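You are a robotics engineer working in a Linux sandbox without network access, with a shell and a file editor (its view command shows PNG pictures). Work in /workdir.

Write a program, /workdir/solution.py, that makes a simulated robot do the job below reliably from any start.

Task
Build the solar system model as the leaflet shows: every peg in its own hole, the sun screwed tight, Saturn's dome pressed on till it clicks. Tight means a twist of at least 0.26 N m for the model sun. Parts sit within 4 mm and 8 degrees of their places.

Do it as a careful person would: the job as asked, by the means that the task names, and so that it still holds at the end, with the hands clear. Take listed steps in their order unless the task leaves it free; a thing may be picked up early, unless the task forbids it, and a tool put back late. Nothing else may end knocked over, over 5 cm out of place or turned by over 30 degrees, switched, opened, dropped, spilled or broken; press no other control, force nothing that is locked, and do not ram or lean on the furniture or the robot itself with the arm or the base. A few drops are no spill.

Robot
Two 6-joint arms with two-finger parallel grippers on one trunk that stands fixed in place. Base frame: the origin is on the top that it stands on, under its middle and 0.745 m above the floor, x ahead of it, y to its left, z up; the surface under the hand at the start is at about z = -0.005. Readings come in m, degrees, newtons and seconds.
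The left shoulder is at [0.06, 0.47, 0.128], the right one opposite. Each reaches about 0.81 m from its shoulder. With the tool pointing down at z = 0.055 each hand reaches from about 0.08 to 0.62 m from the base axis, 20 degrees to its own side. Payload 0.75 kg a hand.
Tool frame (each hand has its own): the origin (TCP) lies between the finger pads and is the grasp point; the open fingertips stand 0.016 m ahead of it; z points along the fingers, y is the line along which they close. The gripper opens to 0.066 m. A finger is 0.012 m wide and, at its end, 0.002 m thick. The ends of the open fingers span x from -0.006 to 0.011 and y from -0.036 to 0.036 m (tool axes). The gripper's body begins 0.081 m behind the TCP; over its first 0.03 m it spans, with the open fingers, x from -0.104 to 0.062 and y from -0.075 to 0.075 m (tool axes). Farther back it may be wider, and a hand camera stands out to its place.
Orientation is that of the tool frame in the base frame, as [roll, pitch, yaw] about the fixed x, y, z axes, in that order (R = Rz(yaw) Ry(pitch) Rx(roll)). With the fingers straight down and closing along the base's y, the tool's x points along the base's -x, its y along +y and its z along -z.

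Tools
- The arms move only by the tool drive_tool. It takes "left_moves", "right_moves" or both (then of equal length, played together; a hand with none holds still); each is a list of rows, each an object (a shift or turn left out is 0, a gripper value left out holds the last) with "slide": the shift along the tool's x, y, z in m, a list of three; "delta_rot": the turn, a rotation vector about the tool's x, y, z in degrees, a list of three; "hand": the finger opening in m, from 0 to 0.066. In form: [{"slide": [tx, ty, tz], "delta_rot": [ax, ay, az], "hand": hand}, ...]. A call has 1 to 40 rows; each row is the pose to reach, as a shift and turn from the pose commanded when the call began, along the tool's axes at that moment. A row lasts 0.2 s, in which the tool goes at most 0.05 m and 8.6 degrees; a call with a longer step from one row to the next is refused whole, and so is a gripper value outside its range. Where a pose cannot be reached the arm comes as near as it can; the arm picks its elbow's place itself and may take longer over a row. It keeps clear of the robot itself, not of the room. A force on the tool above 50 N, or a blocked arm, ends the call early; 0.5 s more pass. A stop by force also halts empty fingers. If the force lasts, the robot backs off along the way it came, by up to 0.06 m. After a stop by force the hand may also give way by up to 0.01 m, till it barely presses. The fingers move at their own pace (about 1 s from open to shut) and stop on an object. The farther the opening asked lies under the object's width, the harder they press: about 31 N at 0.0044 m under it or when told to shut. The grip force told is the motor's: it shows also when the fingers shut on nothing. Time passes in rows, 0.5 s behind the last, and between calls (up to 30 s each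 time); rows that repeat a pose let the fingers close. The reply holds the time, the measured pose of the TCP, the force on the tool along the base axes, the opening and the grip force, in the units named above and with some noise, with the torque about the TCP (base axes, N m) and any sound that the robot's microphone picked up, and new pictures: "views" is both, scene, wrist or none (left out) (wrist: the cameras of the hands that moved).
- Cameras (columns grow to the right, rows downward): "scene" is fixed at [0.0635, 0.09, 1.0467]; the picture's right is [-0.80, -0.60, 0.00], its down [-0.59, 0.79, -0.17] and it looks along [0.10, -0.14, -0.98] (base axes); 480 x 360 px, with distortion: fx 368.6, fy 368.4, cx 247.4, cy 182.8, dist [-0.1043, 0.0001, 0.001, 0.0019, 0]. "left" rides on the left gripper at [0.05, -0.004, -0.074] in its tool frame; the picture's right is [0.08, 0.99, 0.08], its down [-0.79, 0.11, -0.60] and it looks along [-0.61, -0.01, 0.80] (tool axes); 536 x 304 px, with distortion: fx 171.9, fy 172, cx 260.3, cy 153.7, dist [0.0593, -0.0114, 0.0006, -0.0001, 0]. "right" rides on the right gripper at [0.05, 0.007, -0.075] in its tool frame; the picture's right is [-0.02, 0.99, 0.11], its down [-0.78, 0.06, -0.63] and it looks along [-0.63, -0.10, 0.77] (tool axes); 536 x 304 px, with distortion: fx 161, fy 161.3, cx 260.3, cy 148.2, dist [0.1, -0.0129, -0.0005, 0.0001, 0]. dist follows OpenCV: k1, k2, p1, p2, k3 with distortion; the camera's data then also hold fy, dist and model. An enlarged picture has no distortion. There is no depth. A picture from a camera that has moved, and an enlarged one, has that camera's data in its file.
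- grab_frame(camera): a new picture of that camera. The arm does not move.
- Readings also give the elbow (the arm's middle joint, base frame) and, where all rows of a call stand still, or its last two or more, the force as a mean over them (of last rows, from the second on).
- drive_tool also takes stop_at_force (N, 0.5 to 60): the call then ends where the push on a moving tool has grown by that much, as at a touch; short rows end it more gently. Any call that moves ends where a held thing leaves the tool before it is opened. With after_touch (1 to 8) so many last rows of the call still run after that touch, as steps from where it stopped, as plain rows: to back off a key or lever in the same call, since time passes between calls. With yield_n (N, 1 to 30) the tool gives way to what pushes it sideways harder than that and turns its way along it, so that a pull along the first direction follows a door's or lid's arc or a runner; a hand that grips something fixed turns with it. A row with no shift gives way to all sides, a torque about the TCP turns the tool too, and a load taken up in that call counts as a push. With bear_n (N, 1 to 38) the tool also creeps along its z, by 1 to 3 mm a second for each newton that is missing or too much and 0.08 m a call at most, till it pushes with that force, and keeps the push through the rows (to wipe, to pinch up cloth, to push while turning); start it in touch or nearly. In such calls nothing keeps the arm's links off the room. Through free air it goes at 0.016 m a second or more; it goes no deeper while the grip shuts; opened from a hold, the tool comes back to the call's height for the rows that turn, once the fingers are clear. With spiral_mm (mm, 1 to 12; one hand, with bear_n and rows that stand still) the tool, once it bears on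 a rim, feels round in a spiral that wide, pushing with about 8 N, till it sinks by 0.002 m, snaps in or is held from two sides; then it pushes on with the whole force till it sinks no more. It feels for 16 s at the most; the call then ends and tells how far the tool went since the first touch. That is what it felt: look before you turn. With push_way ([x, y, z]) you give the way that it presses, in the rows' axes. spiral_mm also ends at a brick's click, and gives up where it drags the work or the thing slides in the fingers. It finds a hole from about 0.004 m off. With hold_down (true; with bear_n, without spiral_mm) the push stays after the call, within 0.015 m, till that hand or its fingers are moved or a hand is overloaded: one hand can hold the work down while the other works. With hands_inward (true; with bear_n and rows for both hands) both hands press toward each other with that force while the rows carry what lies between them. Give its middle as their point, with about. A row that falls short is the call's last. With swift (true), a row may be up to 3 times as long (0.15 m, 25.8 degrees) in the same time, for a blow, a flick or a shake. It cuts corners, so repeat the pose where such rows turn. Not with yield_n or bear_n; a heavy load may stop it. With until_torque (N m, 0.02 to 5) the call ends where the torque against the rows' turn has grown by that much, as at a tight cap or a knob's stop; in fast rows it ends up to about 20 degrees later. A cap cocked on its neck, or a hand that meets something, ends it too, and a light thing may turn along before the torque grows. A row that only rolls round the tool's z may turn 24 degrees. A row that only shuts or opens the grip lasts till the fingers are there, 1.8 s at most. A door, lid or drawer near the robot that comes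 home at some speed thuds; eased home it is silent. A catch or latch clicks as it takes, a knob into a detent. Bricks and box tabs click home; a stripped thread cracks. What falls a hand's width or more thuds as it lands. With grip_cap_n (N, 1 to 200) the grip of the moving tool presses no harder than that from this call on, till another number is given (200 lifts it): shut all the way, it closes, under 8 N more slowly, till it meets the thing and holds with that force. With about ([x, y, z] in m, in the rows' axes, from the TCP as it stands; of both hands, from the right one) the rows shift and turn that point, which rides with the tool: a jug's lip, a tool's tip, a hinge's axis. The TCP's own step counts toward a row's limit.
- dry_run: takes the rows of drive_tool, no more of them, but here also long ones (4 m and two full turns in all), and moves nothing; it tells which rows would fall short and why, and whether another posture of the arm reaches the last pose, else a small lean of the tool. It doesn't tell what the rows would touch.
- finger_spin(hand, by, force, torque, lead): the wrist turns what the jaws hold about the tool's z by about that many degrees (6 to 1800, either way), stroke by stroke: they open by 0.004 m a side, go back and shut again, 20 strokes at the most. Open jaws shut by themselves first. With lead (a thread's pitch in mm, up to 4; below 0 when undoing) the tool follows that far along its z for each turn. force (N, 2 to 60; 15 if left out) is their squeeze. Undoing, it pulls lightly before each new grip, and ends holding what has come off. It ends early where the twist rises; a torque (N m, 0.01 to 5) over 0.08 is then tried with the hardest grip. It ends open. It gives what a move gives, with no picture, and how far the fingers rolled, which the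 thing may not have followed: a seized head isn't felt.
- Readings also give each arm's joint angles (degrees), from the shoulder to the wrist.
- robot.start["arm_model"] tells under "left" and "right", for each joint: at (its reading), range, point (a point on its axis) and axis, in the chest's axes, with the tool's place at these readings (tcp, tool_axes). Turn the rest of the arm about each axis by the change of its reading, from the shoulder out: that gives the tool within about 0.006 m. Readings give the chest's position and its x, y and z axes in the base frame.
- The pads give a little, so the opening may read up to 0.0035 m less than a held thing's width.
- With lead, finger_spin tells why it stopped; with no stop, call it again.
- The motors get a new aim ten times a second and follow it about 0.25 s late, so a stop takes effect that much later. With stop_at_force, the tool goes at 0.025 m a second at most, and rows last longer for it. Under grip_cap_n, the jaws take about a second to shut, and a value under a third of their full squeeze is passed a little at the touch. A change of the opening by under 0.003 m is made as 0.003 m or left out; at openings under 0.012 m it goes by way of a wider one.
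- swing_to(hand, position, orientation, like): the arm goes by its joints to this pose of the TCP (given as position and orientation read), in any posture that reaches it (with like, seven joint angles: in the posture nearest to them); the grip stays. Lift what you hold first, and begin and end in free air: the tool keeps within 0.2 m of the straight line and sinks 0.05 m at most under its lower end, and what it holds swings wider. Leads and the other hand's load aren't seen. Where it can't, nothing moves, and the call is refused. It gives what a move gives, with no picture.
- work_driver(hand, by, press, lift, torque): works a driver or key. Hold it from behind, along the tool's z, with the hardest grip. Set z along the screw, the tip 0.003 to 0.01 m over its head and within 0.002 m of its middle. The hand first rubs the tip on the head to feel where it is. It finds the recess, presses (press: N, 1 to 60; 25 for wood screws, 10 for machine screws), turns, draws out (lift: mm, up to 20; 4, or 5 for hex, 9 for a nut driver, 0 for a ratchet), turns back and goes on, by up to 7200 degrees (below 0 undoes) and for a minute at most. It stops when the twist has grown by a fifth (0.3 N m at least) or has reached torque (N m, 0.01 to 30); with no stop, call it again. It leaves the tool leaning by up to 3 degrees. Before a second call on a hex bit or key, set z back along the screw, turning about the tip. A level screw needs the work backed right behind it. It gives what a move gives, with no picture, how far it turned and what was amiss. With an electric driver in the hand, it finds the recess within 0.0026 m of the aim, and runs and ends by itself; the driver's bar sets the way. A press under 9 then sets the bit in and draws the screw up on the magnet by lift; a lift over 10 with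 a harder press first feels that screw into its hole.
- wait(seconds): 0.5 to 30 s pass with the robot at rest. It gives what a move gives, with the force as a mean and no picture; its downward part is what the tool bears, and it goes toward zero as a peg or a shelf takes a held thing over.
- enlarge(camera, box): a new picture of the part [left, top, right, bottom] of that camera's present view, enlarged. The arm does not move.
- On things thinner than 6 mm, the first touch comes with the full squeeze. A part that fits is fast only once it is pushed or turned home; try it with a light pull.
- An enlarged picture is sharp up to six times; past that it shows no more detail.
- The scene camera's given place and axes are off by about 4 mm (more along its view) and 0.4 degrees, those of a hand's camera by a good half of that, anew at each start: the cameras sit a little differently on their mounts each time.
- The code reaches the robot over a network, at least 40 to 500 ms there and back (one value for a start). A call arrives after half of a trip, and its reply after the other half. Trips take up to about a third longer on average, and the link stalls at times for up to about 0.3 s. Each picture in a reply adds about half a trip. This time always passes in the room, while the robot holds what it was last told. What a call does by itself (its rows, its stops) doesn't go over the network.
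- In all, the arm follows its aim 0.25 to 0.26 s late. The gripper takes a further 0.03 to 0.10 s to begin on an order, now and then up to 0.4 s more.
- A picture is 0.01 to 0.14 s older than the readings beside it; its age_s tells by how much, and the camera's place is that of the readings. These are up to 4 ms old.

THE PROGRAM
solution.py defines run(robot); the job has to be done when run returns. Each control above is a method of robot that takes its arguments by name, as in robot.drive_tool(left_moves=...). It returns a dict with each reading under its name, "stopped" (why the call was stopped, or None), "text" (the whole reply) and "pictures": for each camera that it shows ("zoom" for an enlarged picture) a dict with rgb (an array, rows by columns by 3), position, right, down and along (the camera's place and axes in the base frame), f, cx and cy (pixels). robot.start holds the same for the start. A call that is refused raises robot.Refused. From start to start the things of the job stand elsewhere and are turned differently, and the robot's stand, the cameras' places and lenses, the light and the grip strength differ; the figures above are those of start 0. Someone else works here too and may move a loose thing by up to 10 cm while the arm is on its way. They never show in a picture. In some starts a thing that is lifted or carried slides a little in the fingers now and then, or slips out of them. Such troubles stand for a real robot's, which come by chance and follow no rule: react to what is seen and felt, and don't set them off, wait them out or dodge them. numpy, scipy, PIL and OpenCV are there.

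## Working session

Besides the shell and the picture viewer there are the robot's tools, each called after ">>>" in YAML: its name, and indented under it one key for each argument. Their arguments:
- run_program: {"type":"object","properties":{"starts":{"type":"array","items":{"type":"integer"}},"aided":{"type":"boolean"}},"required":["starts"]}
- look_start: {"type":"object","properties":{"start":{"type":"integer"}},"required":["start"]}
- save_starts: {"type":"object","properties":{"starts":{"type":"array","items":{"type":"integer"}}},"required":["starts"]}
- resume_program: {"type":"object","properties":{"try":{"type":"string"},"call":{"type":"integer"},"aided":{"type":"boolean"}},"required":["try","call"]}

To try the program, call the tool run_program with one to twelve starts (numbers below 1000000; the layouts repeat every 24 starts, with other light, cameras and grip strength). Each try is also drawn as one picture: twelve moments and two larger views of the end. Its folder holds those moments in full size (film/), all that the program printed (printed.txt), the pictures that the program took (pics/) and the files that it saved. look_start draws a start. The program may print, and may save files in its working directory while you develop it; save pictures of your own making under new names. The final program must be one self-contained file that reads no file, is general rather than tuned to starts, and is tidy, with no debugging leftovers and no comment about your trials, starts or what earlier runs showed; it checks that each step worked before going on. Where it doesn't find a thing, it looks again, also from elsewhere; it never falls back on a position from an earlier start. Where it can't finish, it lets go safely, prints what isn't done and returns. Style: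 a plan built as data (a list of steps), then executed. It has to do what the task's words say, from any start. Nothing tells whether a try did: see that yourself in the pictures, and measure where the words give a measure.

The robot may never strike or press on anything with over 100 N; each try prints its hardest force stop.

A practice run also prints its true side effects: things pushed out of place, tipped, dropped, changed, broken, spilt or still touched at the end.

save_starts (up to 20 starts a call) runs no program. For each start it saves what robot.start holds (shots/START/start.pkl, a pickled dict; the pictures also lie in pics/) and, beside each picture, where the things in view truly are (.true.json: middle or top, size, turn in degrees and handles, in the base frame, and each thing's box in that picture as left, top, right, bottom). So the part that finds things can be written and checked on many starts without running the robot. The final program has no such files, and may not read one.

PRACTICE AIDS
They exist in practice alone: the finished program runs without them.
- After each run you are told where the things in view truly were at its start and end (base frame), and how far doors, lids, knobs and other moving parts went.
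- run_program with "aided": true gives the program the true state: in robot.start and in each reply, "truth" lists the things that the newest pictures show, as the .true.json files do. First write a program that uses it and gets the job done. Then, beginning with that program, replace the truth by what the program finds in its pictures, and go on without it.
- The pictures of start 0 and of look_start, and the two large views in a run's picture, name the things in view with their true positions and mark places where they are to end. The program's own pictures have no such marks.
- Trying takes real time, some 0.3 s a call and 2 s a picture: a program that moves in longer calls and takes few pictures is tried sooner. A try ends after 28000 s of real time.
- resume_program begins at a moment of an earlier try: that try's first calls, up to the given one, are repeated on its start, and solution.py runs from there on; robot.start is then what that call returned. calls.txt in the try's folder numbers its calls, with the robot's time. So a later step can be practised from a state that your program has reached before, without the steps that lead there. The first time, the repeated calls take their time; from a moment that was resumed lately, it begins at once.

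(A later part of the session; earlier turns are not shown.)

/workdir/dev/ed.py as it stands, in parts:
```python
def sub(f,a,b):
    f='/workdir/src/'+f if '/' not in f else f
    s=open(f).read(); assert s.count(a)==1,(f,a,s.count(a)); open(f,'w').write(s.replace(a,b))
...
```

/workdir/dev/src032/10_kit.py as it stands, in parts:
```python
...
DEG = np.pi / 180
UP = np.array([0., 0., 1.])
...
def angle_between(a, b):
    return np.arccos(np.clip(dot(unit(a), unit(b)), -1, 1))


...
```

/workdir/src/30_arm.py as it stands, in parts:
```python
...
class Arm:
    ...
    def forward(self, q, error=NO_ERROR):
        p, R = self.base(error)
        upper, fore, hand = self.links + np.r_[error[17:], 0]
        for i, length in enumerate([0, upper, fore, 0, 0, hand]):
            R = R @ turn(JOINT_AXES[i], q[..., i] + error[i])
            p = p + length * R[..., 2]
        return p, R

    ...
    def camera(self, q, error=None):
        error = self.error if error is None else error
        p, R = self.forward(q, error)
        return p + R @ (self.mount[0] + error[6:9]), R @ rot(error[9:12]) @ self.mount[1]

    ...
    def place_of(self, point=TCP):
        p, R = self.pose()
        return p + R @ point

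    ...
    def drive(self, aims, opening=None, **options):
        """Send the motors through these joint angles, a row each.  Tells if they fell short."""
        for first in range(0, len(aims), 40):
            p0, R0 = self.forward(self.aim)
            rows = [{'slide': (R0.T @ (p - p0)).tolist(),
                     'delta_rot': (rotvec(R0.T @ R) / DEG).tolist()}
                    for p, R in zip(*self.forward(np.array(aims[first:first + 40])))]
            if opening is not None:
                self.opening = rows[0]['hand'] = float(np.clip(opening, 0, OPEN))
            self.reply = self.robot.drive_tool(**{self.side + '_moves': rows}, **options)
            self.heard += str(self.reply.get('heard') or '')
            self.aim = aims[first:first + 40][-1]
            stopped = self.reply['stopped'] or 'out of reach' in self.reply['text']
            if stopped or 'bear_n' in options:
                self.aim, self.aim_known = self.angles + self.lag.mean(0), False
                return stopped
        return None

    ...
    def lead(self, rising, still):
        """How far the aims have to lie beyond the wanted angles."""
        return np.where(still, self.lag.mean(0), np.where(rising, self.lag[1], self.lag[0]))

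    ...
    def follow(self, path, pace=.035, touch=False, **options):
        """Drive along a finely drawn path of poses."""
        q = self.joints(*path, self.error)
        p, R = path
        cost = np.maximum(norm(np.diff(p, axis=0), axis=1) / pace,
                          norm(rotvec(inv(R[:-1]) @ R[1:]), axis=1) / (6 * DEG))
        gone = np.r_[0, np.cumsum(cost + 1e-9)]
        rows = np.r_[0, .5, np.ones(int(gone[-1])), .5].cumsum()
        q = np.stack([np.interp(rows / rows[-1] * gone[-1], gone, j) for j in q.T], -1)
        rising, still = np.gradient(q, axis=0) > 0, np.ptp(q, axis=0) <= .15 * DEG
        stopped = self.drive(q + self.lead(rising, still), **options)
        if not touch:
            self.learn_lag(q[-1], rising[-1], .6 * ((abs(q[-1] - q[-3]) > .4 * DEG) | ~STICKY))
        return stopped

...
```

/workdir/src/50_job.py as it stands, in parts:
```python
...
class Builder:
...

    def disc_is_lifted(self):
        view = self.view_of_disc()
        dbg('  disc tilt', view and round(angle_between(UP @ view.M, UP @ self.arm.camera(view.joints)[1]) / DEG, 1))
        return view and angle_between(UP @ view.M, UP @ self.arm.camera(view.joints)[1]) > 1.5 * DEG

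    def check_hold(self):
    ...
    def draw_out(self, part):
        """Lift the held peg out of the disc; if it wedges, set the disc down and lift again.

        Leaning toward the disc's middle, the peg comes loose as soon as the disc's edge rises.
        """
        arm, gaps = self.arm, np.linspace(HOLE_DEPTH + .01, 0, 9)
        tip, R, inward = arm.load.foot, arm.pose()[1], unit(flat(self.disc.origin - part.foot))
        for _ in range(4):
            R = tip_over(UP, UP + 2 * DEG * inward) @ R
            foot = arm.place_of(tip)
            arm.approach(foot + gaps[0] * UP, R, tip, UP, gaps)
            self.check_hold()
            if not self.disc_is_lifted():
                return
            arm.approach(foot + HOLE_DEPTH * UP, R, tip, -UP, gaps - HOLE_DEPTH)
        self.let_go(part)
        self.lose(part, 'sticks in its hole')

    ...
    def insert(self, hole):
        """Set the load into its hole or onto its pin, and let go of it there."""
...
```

```bash
cd /workdir && grep -n -E "DRAW|tilt [0-9.]+$|TROUBLE|None" runs/033_start147/dbg.txt | cut -c1-170; echo; tail -75 runs/033_start147/dbg.txt | cut -c1-220
```

```text
51:[239 z171 230s w346] DRAW draw_out right 0.9 r 53.6 [0.317, -0.094, 0.02] -95.0 [0.287, -0.139, 0.037]
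68:[260 z173 262s w383]   disc tilt 0.1
86:[280 z178 289s w430] DRAW lean+0.19 left 2.4 r 91.8 [0.318, -0.094, 0.02] -95.0 [0.266, -0.018, 0.037]
103:[301 z180 322s w472]   disc tilt 0.1
121:[321 z185 348s w520] DRAW lean+0.19 left 2.1 r 82.1 [0.314, -0.09, 0.02] -95.0 [0.372, -0.032, 0.037]
137:[341 z187 374s w551]   disc tilt 0.0
155:[361 z192 400s w599] DRAW lean-0.11 right 0.8 r 91.8 [0.316, -0.087, 0.02] -95.0 [0.265, -0.011, 0.037]
172:[382 z194 433s w640]   disc tilt 0.1
199:[411 z203 484s w706] DRAW draw_out right 0.8 r 97.0 [0.317, -0.089, 0.02] -96.0 [0.299, -0.184, 0.037]
215:[430 z205 510s w739]   disc tilt 0.0
232:[449 z210 537s w788] DRAW lean+0.15 right 1.7 r 92.0 [0.318, -0.089, 0.02] -95.0 [0.267, -0.013, 0.037]
248:[470 z213 563s w830]   disc tilt None
257:[477 z217 575s w861] TROUBLE row 1 steps farther than a row can; nothing moved
263:[478 z217 575s w864] TROUBLE row 1 steps farther than a row can; nothing moved
269:[479 z217 575s w866] TROUBLE row 1 steps farther than a row can; nothing moved
275:[480 z217 575s w868] TROUBLE row 1 steps farther than a row can; nothing moved
281:[481 z217 575s w870] TROUBLE row 1 steps farther than a row can; nothing moved
287:[482 z217 575s w872] TROUBLE row 1 steps farther than a row can; nothing moved
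292:[483 z217 575s w874] TROUBLE row 1 steps farther than a row can; nothing moved
295:[484 z217 575s w875] TROUBLE row 1 steps farther than a row can; nothing moved

[438 z208 527s w762]     down 13.0 [ 0.7 -0.4 -0.9] [0.0, 0.5, 2.4] [1 1 0 0 0 1]
[439 z208 528s w764]     down 8.0 [ 0.  -0.7 -1.9] [0.7, -0.3, 1.7] [1 1 0 0 0 1]
[440 z208 529s w765]     down 3.0 [-0.1 -1.1 -0.9] [0.1, 1.4, 2.0] [1 1 0 0 0 1]
[441 z208 530s w767]     down -2.0 [-0.2  0.1  0.3] [0.1, 1.4, 3.2] [1 1 0 0 0 1]
[442 z208 531s w769]     down -6.0 [-0.3  0.6 -0. ] [0.8, 2.8, 3.3] [1 1 0 0 0 1]
[443 z208 532s w771]     down -10.0 [-0.1  0.6  1.1] [0.8, 3.3, 3.4] [1 1 0 0 0 1]
[444 z208 533s w774]     down -14.0 [-0.5  0.4  1.2] [1.5, 6.4, 7.3] [1 1 0 0 0 1]
[444 z208 533s w774]   in 0 [ -0.5   0.4 -12.8] of 13.7 [1.5, 6.4, 7.3]
[448 z209 537s w784]   disc [-0.2 -0.  -0.1] [0.01 0.01 0.11]
[449 z210 537s w787]   see venus [-0.7  0.2 -0.3] foot [-0.7  0.2 -0.3] tilt 0.1 match 0.75
[449 z210 537s w788] DRAW lean+0.15 right 1.7 r 92.0 [0.318, -0.089, 0.02] -95.0 [0.267, -0.013, 0.037]
[449 z210 537s w788]   travel [264.  -11.2  92.9] (array([101.2, 101.2]), 40, 36) cost 0.101
[453 z211 546s w794]   see venus [0.  0.1 0.1] foot [-0.3 -0.4  0.1] tilt 1.1 match 0.79
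[455 z211 549s w797]     down 15.0 [-0.5 -1.  -0.9] [1.1, 5.0, -0.2] [1 1 0 0 0 1]
[456 z211 550s w798]     down 10.0 [-0.1  0.6  1.6] [1.1, 3.2, 1.4] [1 1 0 0 0 1]
[457 z211 551s w799]     down 5.0 [-0.2 -0.2  0.4] [1.0, 3.7, 0.7] [1 1 0 0 0 1]
[458 z211 552s w799]     down 0.0 [-0.3 -0.4 -2.1] [1.4, 4.7, 1.0] [1 1 0 0 0 1]
[459 z211 554s w801]   shut 0.0196 0.0214 [1.9, 3.9, 3.4]
[461 z211 556s w807]     down 21.0 [ 0.6  1.  -2.5] [-1.3, -8.4, -5.5] [1 1 0 0 0 1]
[462 z211 557s w809]     down 18.0 [-0.9 -0.7 -1.4] [-1.8, -7.0, -7.2] [1 1 0 0 0 1]
[463 z211 558s w811]     down 15.0 [-0.3 -0.2 -0.5] [-1.7, -9.6, -5.8] [1 1 0 0 0 1]
[464 z211 559s w814]     down 12.0 [ 0.1 -0.5 -1.1] [-2.1, -8.6, -4.9] [1 1 0 0 0 1]
[465 z211 560s w816]     down 9.0 [-0.2 -1.2 -1.4] [-1.7, -6.8, -4.7] [1 1 0 0 0 1]
[466 z211 561s w818]     down 6.0 [ 0.2 -1.  -0.1] [-1.9, -8.7, -5.4] [1 1 0 0 0 1]
[467 z211 562s w820]     down 3.0 [-0.  -0.3  1. ] [-3.0, -7.9, -6.1] [1 1 0 0 0 1]
[468 z211 563s w823]     down 0.0 [-0.6 -0.6  0.1] [-3.4, -8.5, -4.9] [1 1 0 0 0 1]
[470 z213 563s w830]   disc tilt None
[471 z214 563s w832]   load [0.7 0.3 3.7] moved [-0.7  0.3 -2.2] foot [ 1.2  3.2 -2.6] match 0.64 0.0196
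[471 z214 563s w832]   carry cost 0.8
[471 z214 563s w832]   travel [423.  -90.3 104.2] (array([ 97.9, 104.2]), 40, 32) cost 0.098
[475 z216 575s w856]   NO TRACK
[476 z217 575s w858]   load [ 1.8 -0.3  2.4] moved [ 1.1 -0.6 -1.3] foot [-12.2   2.9  -0.8] match 0.65 0.0189
[476 z217 575s w859]   carry cost 0.4
[476 z217 575s w859]   travel [420.8 -91.  102.6] (array([111. , 102.6]), 40, 31) cost 0.096
[477 z217 575s w861] REFUSED drive_tool row 1 steps farther than a row can; nothing moved
[477 z217 575s w861] TROUBLE row 1 steps farther than a row can; nothing moved
[477 z217 575s w861] STEP fit venus
[477 z217 575s w862] LAY venus [ 100.  -140.    21.6] 63
[477 z217 575s w862]   carry cost 3.6
[477 z217 575s w862]   travel [ 101.  -140.    54.4] (array([111. ,  94.1]), 40, 33) cost 0.094
[478 z217 575s w864] REFUSED drive_tool row 1 steps farther than a row can; nothing moved
[478 z217 575s w864] TROUBLE row 1 steps farther than a row can; nothing moved
[478 z217 575s w864] STEP fit venus
[478 z217 575s w864] LAY venus [ 100.  -140.    21.6] 63
[478 z217 575s w864]   carry cost 3.6
[478 z217 575s w864]   travel [ 101.  -140.    54.4] (array([111. ,  94.1]), 40, 33) cost 0.094
[479 z217 575s w866] REFUSED drive_tool row 1 steps farther than a row can; nothing moved
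[479 z217 575s w866] TROUBLE row 1 steps farther than a row can; nothing moved
[479 z217 575s w866] STEP fit venus
[479 z217 575s w866] LAY venus [ 100.  -140.    21.6] 63
[479 z217 575s w866]   carry cost 3.6
[479 z217 575s w867]   travel [ 101.  -140.    54.4] (array([111. ,  94.1]), 40, 33) cost 0.094
[480 z217 575s w868] REFUSED drive_tool row 1 steps farther than a row can; nothing moved
[480 z217 575s w868] TROUBLE row 1 steps farther than a row can; nothing moved
[480 z217 575s w868] STEP fit venus
[480 z217 575s w868] LAY venus [ 100.  -140.    21.6] 63
[480 z217 575s w869]   carry cost 3.6
[480 z217 575s w869]   travel [ 101.  -140.    54.4] (array([111. ,  94.1]), 40, 33) cost 0.094
[481 z217 575s w870] REFUSED drive_tool row 1 steps farther than a row can; nothing moved
[481 z217 575s w870] TROUBLE row 1 steps farther than a row can; nothing moved
[481 z217 575s w870] STEP fit venus
[481 z217 575s w871] LAY venus [ 100.  -140.    21.6] 63
[481 z217 575s w871]   carry cost 3.6
[481 z217 575s w871]   travel [ 101.  -140.    54.4] (array([111. ,  94.1]), 40, 33) cost 0.094
[482 z217 575s w872] REFUSED drive_tool row 1 steps farther than a row can; nothing moved
[482 z217 575s w872] TROUBLE row 1 steps farther than a row can; nothing moved
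[482 z217 575s w873] LAY venus [ 100.  -140.    21.6] 63
[482 z217 575s w873]   carry cost 3.6
[482 z217 575s w873]   travel [ 101.  -140.    54.4] (array([111. ,  94.1]), 40, 33) cost 0.094
[483 z217 575s w874] REFUSED drive_tool row 1 steps farther than a row can; nothing moved
[483 z217 575s w874] TROUBLE row 1 steps farther than a row can; nothing moved
[483 z217 575s w875]   travel [ 280. -450.  220.] (array([134.9, 220. ]), 40, 30) cost 0.135
[484 z217 575s w875] REFUSED drive_tool row 1 steps farther than a row can; nothing moved
[484 z217 575s w875] TROUBLE row 1 steps farther than a row can; nothing moved
[484 z217 575s w875] end
```

View /workdir/runs/033_start147/film.png

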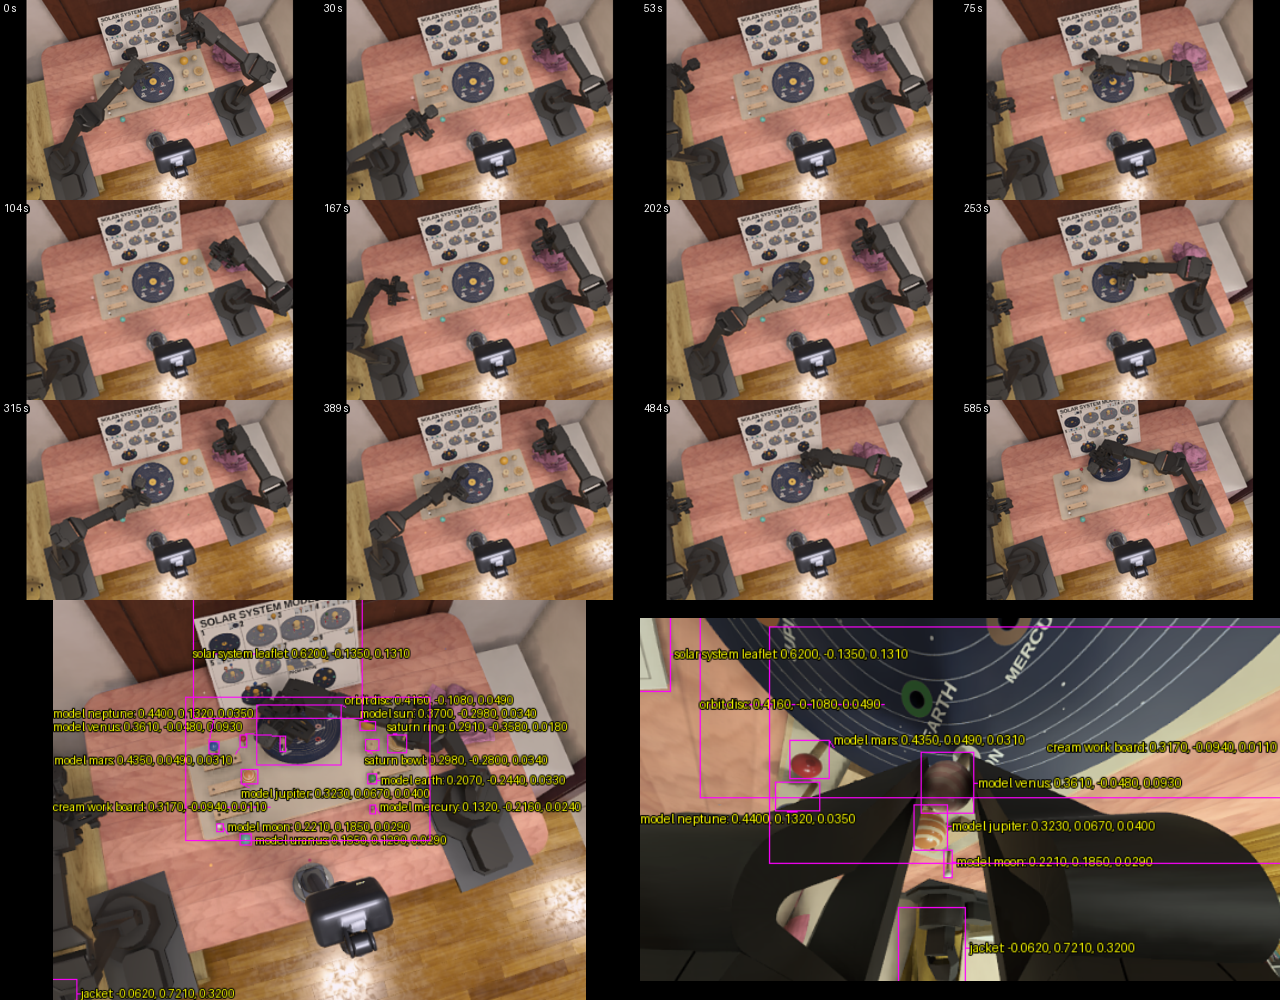

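```bash
cd /workdir && export OMP_NUM_THREADS=1 && PYTHONPATH=dev python3 - <<'E'
from ed import sub
sub('src/50_job.py','''    def disc_is_lifted(self):
''','''    def disc_lies_level(self):
''')
sub('src/50_job.py','''        return view and angle_between(UP @ view.M, UP @ self.arm.camera(view.joints)[1]) > 1.5 * DEG
''','''        return view and angle_between(UP @ view.M, UP @ self.arm.camera(view.joints)[1]) < 1.5 * DEG
''')
sub('src/50_job.py','''            if not self.disc_is_lifted():
''','''            if self.disc_lies_level():
''')
sub('src/30_arm.py','''        for first in range(0, len(aims), 40):
''','''        catch_up = int(abs(aims[0] - self.aim)[:5].max() / (2 * DEG))
        aims = np.r_[np.linspace(self.aim, aims[0], catch_up + 2)[1:-1], aims]
        for first in range(0, len(aims), 40):
''')
sub('src/30_arm.py','''self.forward(np.array(aims[first:first + 40])))]''','''self.forward(aims[first:first + 40]))]''')
sub('src/30_arm.py','''        """Drive along a finely drawn path of poses."""''','''        """Drive along a finely drawn path of poses.  Tells if the hand was held back."""''')
sub('src/30_arm.py','''        stopped = self.drive(q + self.lead(rising, still), **options)
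        if not touch:
''','''        stopped = self.drive(q + self.lead(rising, still), **options)
        stopped = stopped or norm(self.place_of() - p[-1]) > .03
        if not touch and not stopped:
''')
E
python3 - <<'E'
import sys; sys.path.insert(0,'/workdir/dev')
import numpy as np
print(np.r_[np.linspace(np.zeros(6),np.ones(6),2)[1:-1],[np.ones(6)]*3].shape, np.r_[np.linspace(np.zeros(6),np.ones(6),4)[1:-1],np.ones((2,6))].shape)
E
sh dev/mk.sh exp/draw2.py
```

```text
(3, 6) (4, 6)
```

>>> run_program:
  starts: [147,152,142]
  aided: true

```text
start 147: the program ran to its end; ended at 729 s after 587 calls; force stops 0; side effects: none; picture: runs/034_start147/film.png
truly, at the start (base frame, m): model mercury middle [0.132, -0.216, 0.024], turned 24.0 degrees; model venus middle [0.335, 0.247, 0.026], turned 163.0 degrees; model earth middle [0.207, -0.244, 0.033], turned -151.0 degrees; model mars middle [0.435, 0.049, 0.031], turned 152.0 degrees; model jupiter middle [0.322, 0.067, 0.04], turned 2.0 degrees; saturn bowl middle [0.298, -0.28, 0.034], turned -57.0 degrees; model uranus middle [0.165, 0.129, 0.029], turned -46.0 degrees; model neptune middle [0.44, 0.132, 0.035], turned -73.0 degrees; model moon middle [0.221, 0.184, 0.029], turned -62.0 degrees; saturn ring middle [0.291, -0.358, 0.018], turned -106.0 degrees; model sun middle [0.37, -0.298, 0.034], turned -138.0 degrees; saturn dome middle [0.375, -0.365, 0.028], turned -11.0 degrees; orbit disc middle [0.317, -0.094, 0.02], turned -95.0 degrees; cream work board middle [0.317, -0.094, 0.011], turned -95.0 degrees; solar system leaflet middle [0.572, -0.126, 0.131], turned -94.0 degrees; pink t-shirt middle [0.31, -0.57, 0.03], its own corners (two of the hem, then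 the upper outer ends) [[0.308, -0.649, -0.001], [0.305, -0.577, -0.001], [0.412, -0.529, -0.001], [0.229, -0.619, -0.001]], the middle of its top edge [0.339, -0.488, 0.003], 20% lying open
truly, at the end (base frame, m): model mercury middle [0.132, -0.216, 0.024], turned 24.0 degrees; model venus middle [0.279, -0.127, 0.037], turned 155.0 degrees; model earth middle [0.207, -0.244, 0.033], turned -151.0 degrees; model mars middle [0.435, 0.049, 0.031], turned 152.0 degrees; model jupiter middle [0.323, 0.067, 0.04], turned 2.0 degrees; saturn bowl middle [0.298, -0.28, 0.034], turned -57.0 degrees; model uranus middle [0.165, 0.129, 0.029], turned -46.0 degrees; model neptune middle [0.44, 0.132, 0.035], turned -73.0 degrees; model moon middle [0.222, 0.185, 0.029], turned -62.0 degrees; saturn ring middle [0.291, -0.358, 0.018], turned -106.0 degrees; model sun middle [0.37, -0.298, 0.034], turned -138.0 degrees; saturn dome middle [0.375, -0.365, 0.028], turned -11.0 degrees; pink t-shirt middle [0.31, -0.57, 0.03], its own corners (two of the hem, then the upper outer ends) [[0.308, -0.649, -0.001], [0.305, -0.577, -0.001], [0.412, -0.529, -0.001], [0.229, -0.619, -0.001]], the middle of its top edge [0.339, -0.488, 0.003], 20% lying open; orbit disc middle [0.312, -0.084, 0.02], turned -97.0 degrees; cream work board middle [0.318, -0.094, 0.011], turned -95.0 degrees; jacket middle [-0.062, 0.721, 0.32], turned 0.0 degrees
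The model is built.

start 152: the program ran to its end; ended at 958 s after 583 calls; force stops 0; side effects: none; picture: runs/034_start152/film.png
truly, at the start (base frame, m): model mercury middle [0.25, -0.221, 0.024], turned 60.0 degrees; model venus middle [0.349, 0.282, 0.027], turned -171.0 degrees; model earth middle [0.185, -0.146, 0.022], turned 3.0 degrees; model mars middle [0.382, 0.319, 0.02], turned -159.0 degrees; model jupiter middle [0.484, -0.23, 0.034], turned -167.0 degrees; saturn bowl middle [0.341, 0.115, 0.028], turned -2.0 degrees; model uranus middle [0.157, 0.094, 0.024], turned 116.0 degrees; model neptune middle [0.435, 0.309, 0.023], turned -161.0 degrees; model moon middle [0.252, 0.237, 0.023], turned -27.0 degrees; saturn ring middle [0.353, -0.29, 0.012], turned -95.0 degrees; model sun middle [0.412, -0.221, 0.028], turned -47.0 degrees; saturn dome middle [0.434, -0.28, 0.022], turned -83.0 degrees; orbit disc middle [0.327, -0.032, 0.014], turned -83.0 degrees; cream work board middle [0.327, -0.032, 0.006], turned -83.0 degrees; solar system leaflet middle [0.6, -0.016, 0.126], turned -84.0 degrees; pink t-shirt middle [0.414, -0.5, 0.025], its own corners (two of the hem, then the upper outer ends) [[0.428, -0.578, -0.005], [0.411, -0.508, -0.006], [0.506, -0.44, -0.006], [0.344, -0.564, -0.006]], the middle of its top edge [0.427, -0.414, -0.002], 20% lying open
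truly, at the end (base frame, m): model mercury middle [0.251, -0.221, 0.024], turned 60.0 degrees; model venus middle [0.31, -0.074, 0.031], turned -73.0 degrees; model earth middle [0.185, -0.146, 0.022], turned 3.0 degrees; model mars middle [0.382, 0.319, 0.02], turned -159.0 degrees; model jupiter middle [0.485, -0.23, 0.034], turned -167.0 degrees; saturn bowl middle [0.341, 0.115, 0.028], turned -2.0 degrees; model uranus middle [0.157, 0.094, 0.024], turned 116.0 degrees; model neptune middle [0.435, 0.309, 0.023], turned -161.0 degrees; model moon middle [0.252, 0.237, 0.023], turned -27.0 degrees; saturn ring middle [0.354, -0.29, 0.012], turned -95.0 degrees; model sun middle [0.413, -0.221, 0.028], turned -47.0 degrees; saturn dome middle [0.435, -0.28, 0.022], turned -83.0 degrees; pink t-shirt middle [0.414, -0.5, 0.025], its own corners (two of the hem, then the upper outer ends) [[0.428, -0.578, -0.005], [0.411, -0.508, -0.006], [0.506, -0.44, -0.006], [0.344, -0.564, -0.006]], the middle of its top edge [0.427, -0.414, -0.002], 20% lying open
The model is built.

start 142: the program ran to its end; ended at 677 s after 565 calls; force stops 0; side effects: none; picture: runs/034_start142/film.png
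truly, at the start (base frame, m): model mercury middle [0.251, 0.273, 0.027], turned -38.0 degrees; model venus middle [0.296, 0.26, 0.029], turned 169.0 degrees; model earth middle [0.158, -0.073, 0.024], turned -112.0 degrees; model mars middle [0.211, -0.215, 0.028], turned -84.0 degrees; model jupiter middle [0.42, 0.211, 0.037], turned -167.0 degrees; saturn bowl middle [0.319, -0.218, 0.031], turned -71.0 degrees; model uranus middle [0.145, 0.058, 0.026], turned 74.0 degrees; model neptune middle [0.317, 0.21, 0.032], turned 35.0 degrees; model moon middle [0.153, 0.233, 0.026], turned -15.0 degrees; saturn ring middle [0.326, -0.295, 0.015], turned 103.0 degrees; model sun middle [0.408, -0.231, 0.031], turned -118.0 degrees; saturn dome middle [0.408, -0.288, 0.025], turned -85.0 degrees; orbit disc middle [0.308, -0.034, 0.016], turned -85.0 degrees; cream work board middle [0.308, -0.034, 0.008], turned -85.0 degrees; solar system leaflet middle [0.56, -0.016, 0.128], turned -86.0 degrees; pink t-shirt middle [0.38, -0.504, 0.027], its own corners (two of the hem, then the upper outer ends) [[0.392, -0.582, -0.003], [0.377, -0.511, -0.004], [0.474, -0.446, -0.004], [0.308, -0.565, -0.004]], the middle of its top edge [0.395, -0.419, 0.0], 20% lying open
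truly, at the end (base frame, m): model mercury middle [0.251, 0.273, 0.027], turned -38.0 degrees; model venus middle [0.282, -0.075, 0.034], turned -134.0 degrees; model earth middle [0.158, -0.073, 0.024], turned -112.0 degrees; model mars middle [0.211, -0.215, 0.028], turned -84.0 degrees; model jupiter middle [0.42, 0.211, 0.037], turned -167.0 degrees; saturn bowl middle [0.319, -0.218, 0.031], turned -71.0 degrees; model uranus middle [0.145, 0.058, 0.026], turned 74.0 degrees; model neptune middle [0.317, 0.211, 0.032], turned 35.0 degrees; model moon middle [0.153, 0.233, 0.026], turned -15.0 degrees; saturn ring middle [0.326, -0.295, 0.015], turned 103.0 degrees; model sun middle [0.409, -0.231, 0.031], turned -118.0 degrees; saturn dome middle [0.408, -0.288, 0.025], turned -85.0 degrees; pink t-shirt middle [0.38, -0.504, 0.027], its own corners (two of the hem, then the upper outer ends) [[0.392, -0.582, -0.003], [0.377, -0.511, -0.004], [0.474, -0.446, -0.004], [0.308, -0.565, -0.004]], the middle of its top edge [0.395, -0.419, 0.0], 20% lying open
The model is built.
```

```bash
cd /workdir && for r in runs/034_*; do echo $r; grep -E "DRAW|disc tilt|TROUBLE|NO TRACK|  in [1-9]" $r/dbg.txt | sed -E 's/^\[[^]]*\] +//; s/ r [0-9].*//; s/ of .*//' | tr '\n' ';' | fold -w 200; echo; done; python3 dev/final.py; wc -l solution.py; grep -c dbg solution.py; awk 'length>100' solution.py | wc -l; cp solution.py dev/final035.py; rm -rf dev/src035; cp -r src dev/src035
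```

```text
runs/034_start142
DRAW draw_out right 1.5;disc tilt 0.0;in 1 [  0.8   1.3 -13.2];DRAW lean+0.19 left 1.0;disc tilt 0.0;in 1 [  0.3  -1.3 -13.8];DRAW lean+0.19 left 0.9;disc tilt 0.1;DRAW lean-0.11 right 1.5;disc tilt 0
.0;DRAW draw_out right 1.4;disc tilt 0.1;DRAW lean+0.15 left 2.8;disc tilt 0.0;DRAW draw_out left 2.6;disc tilt 0.1;DRAW draw_out right 1.7;disc tilt 0.1;
runs/034_start147
DRAW draw_out right 0.9;disc tilt 0.1;DRAW lean+0.19 left 2.4;disc tilt 0.0;DRAW lean+0.19 left 2.2;disc tilt 0.0;in 1 [ 1.6 -2.8  0.3];in 2 [  1.2  -2.2 -14.3];DRAW lean-0.11 right 0.9;disc tilt 0.1;
in 1 [ -0.2  -0.2 -14.3];DRAW draw_out right 0.9;disc tilt 0.0;DRAW lean+0.15 right 1.7;disc tilt 7.5;disc tilt 0.1;DRAW draw_out right 1.5;disc tilt 0.1;DRAW draw_out right 1.0;disc tilt 0.1;
runs/034_start152
DRAW draw_out right 1.5;disc tilt 0.1;DRAW lean+0.19 left 1.2;disc tilt 0.1;DRAW lean+0.19 left 1.1;disc tilt 7.8;disc tilt 0.1;DRAW lean-0.11 right 1.5;disc tilt 0.0;DRAW draw_out right 1.5;disc tilt
 0.0;DRAW lean+0.15 left 3.1;disc tilt 0.1;DRAW draw_out left 3.0;disc tilt 0.1;DRAW draw_out right 1.7;disc tilt 0.1;in 1 [ 0.8  1.3 -0.4];in 2 [  0.4   0.7 -14. ];
1780 lines; 0 over 100
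unused def run
UNDEFINED run {'trouble'}
1779 solution.py
0
0
```

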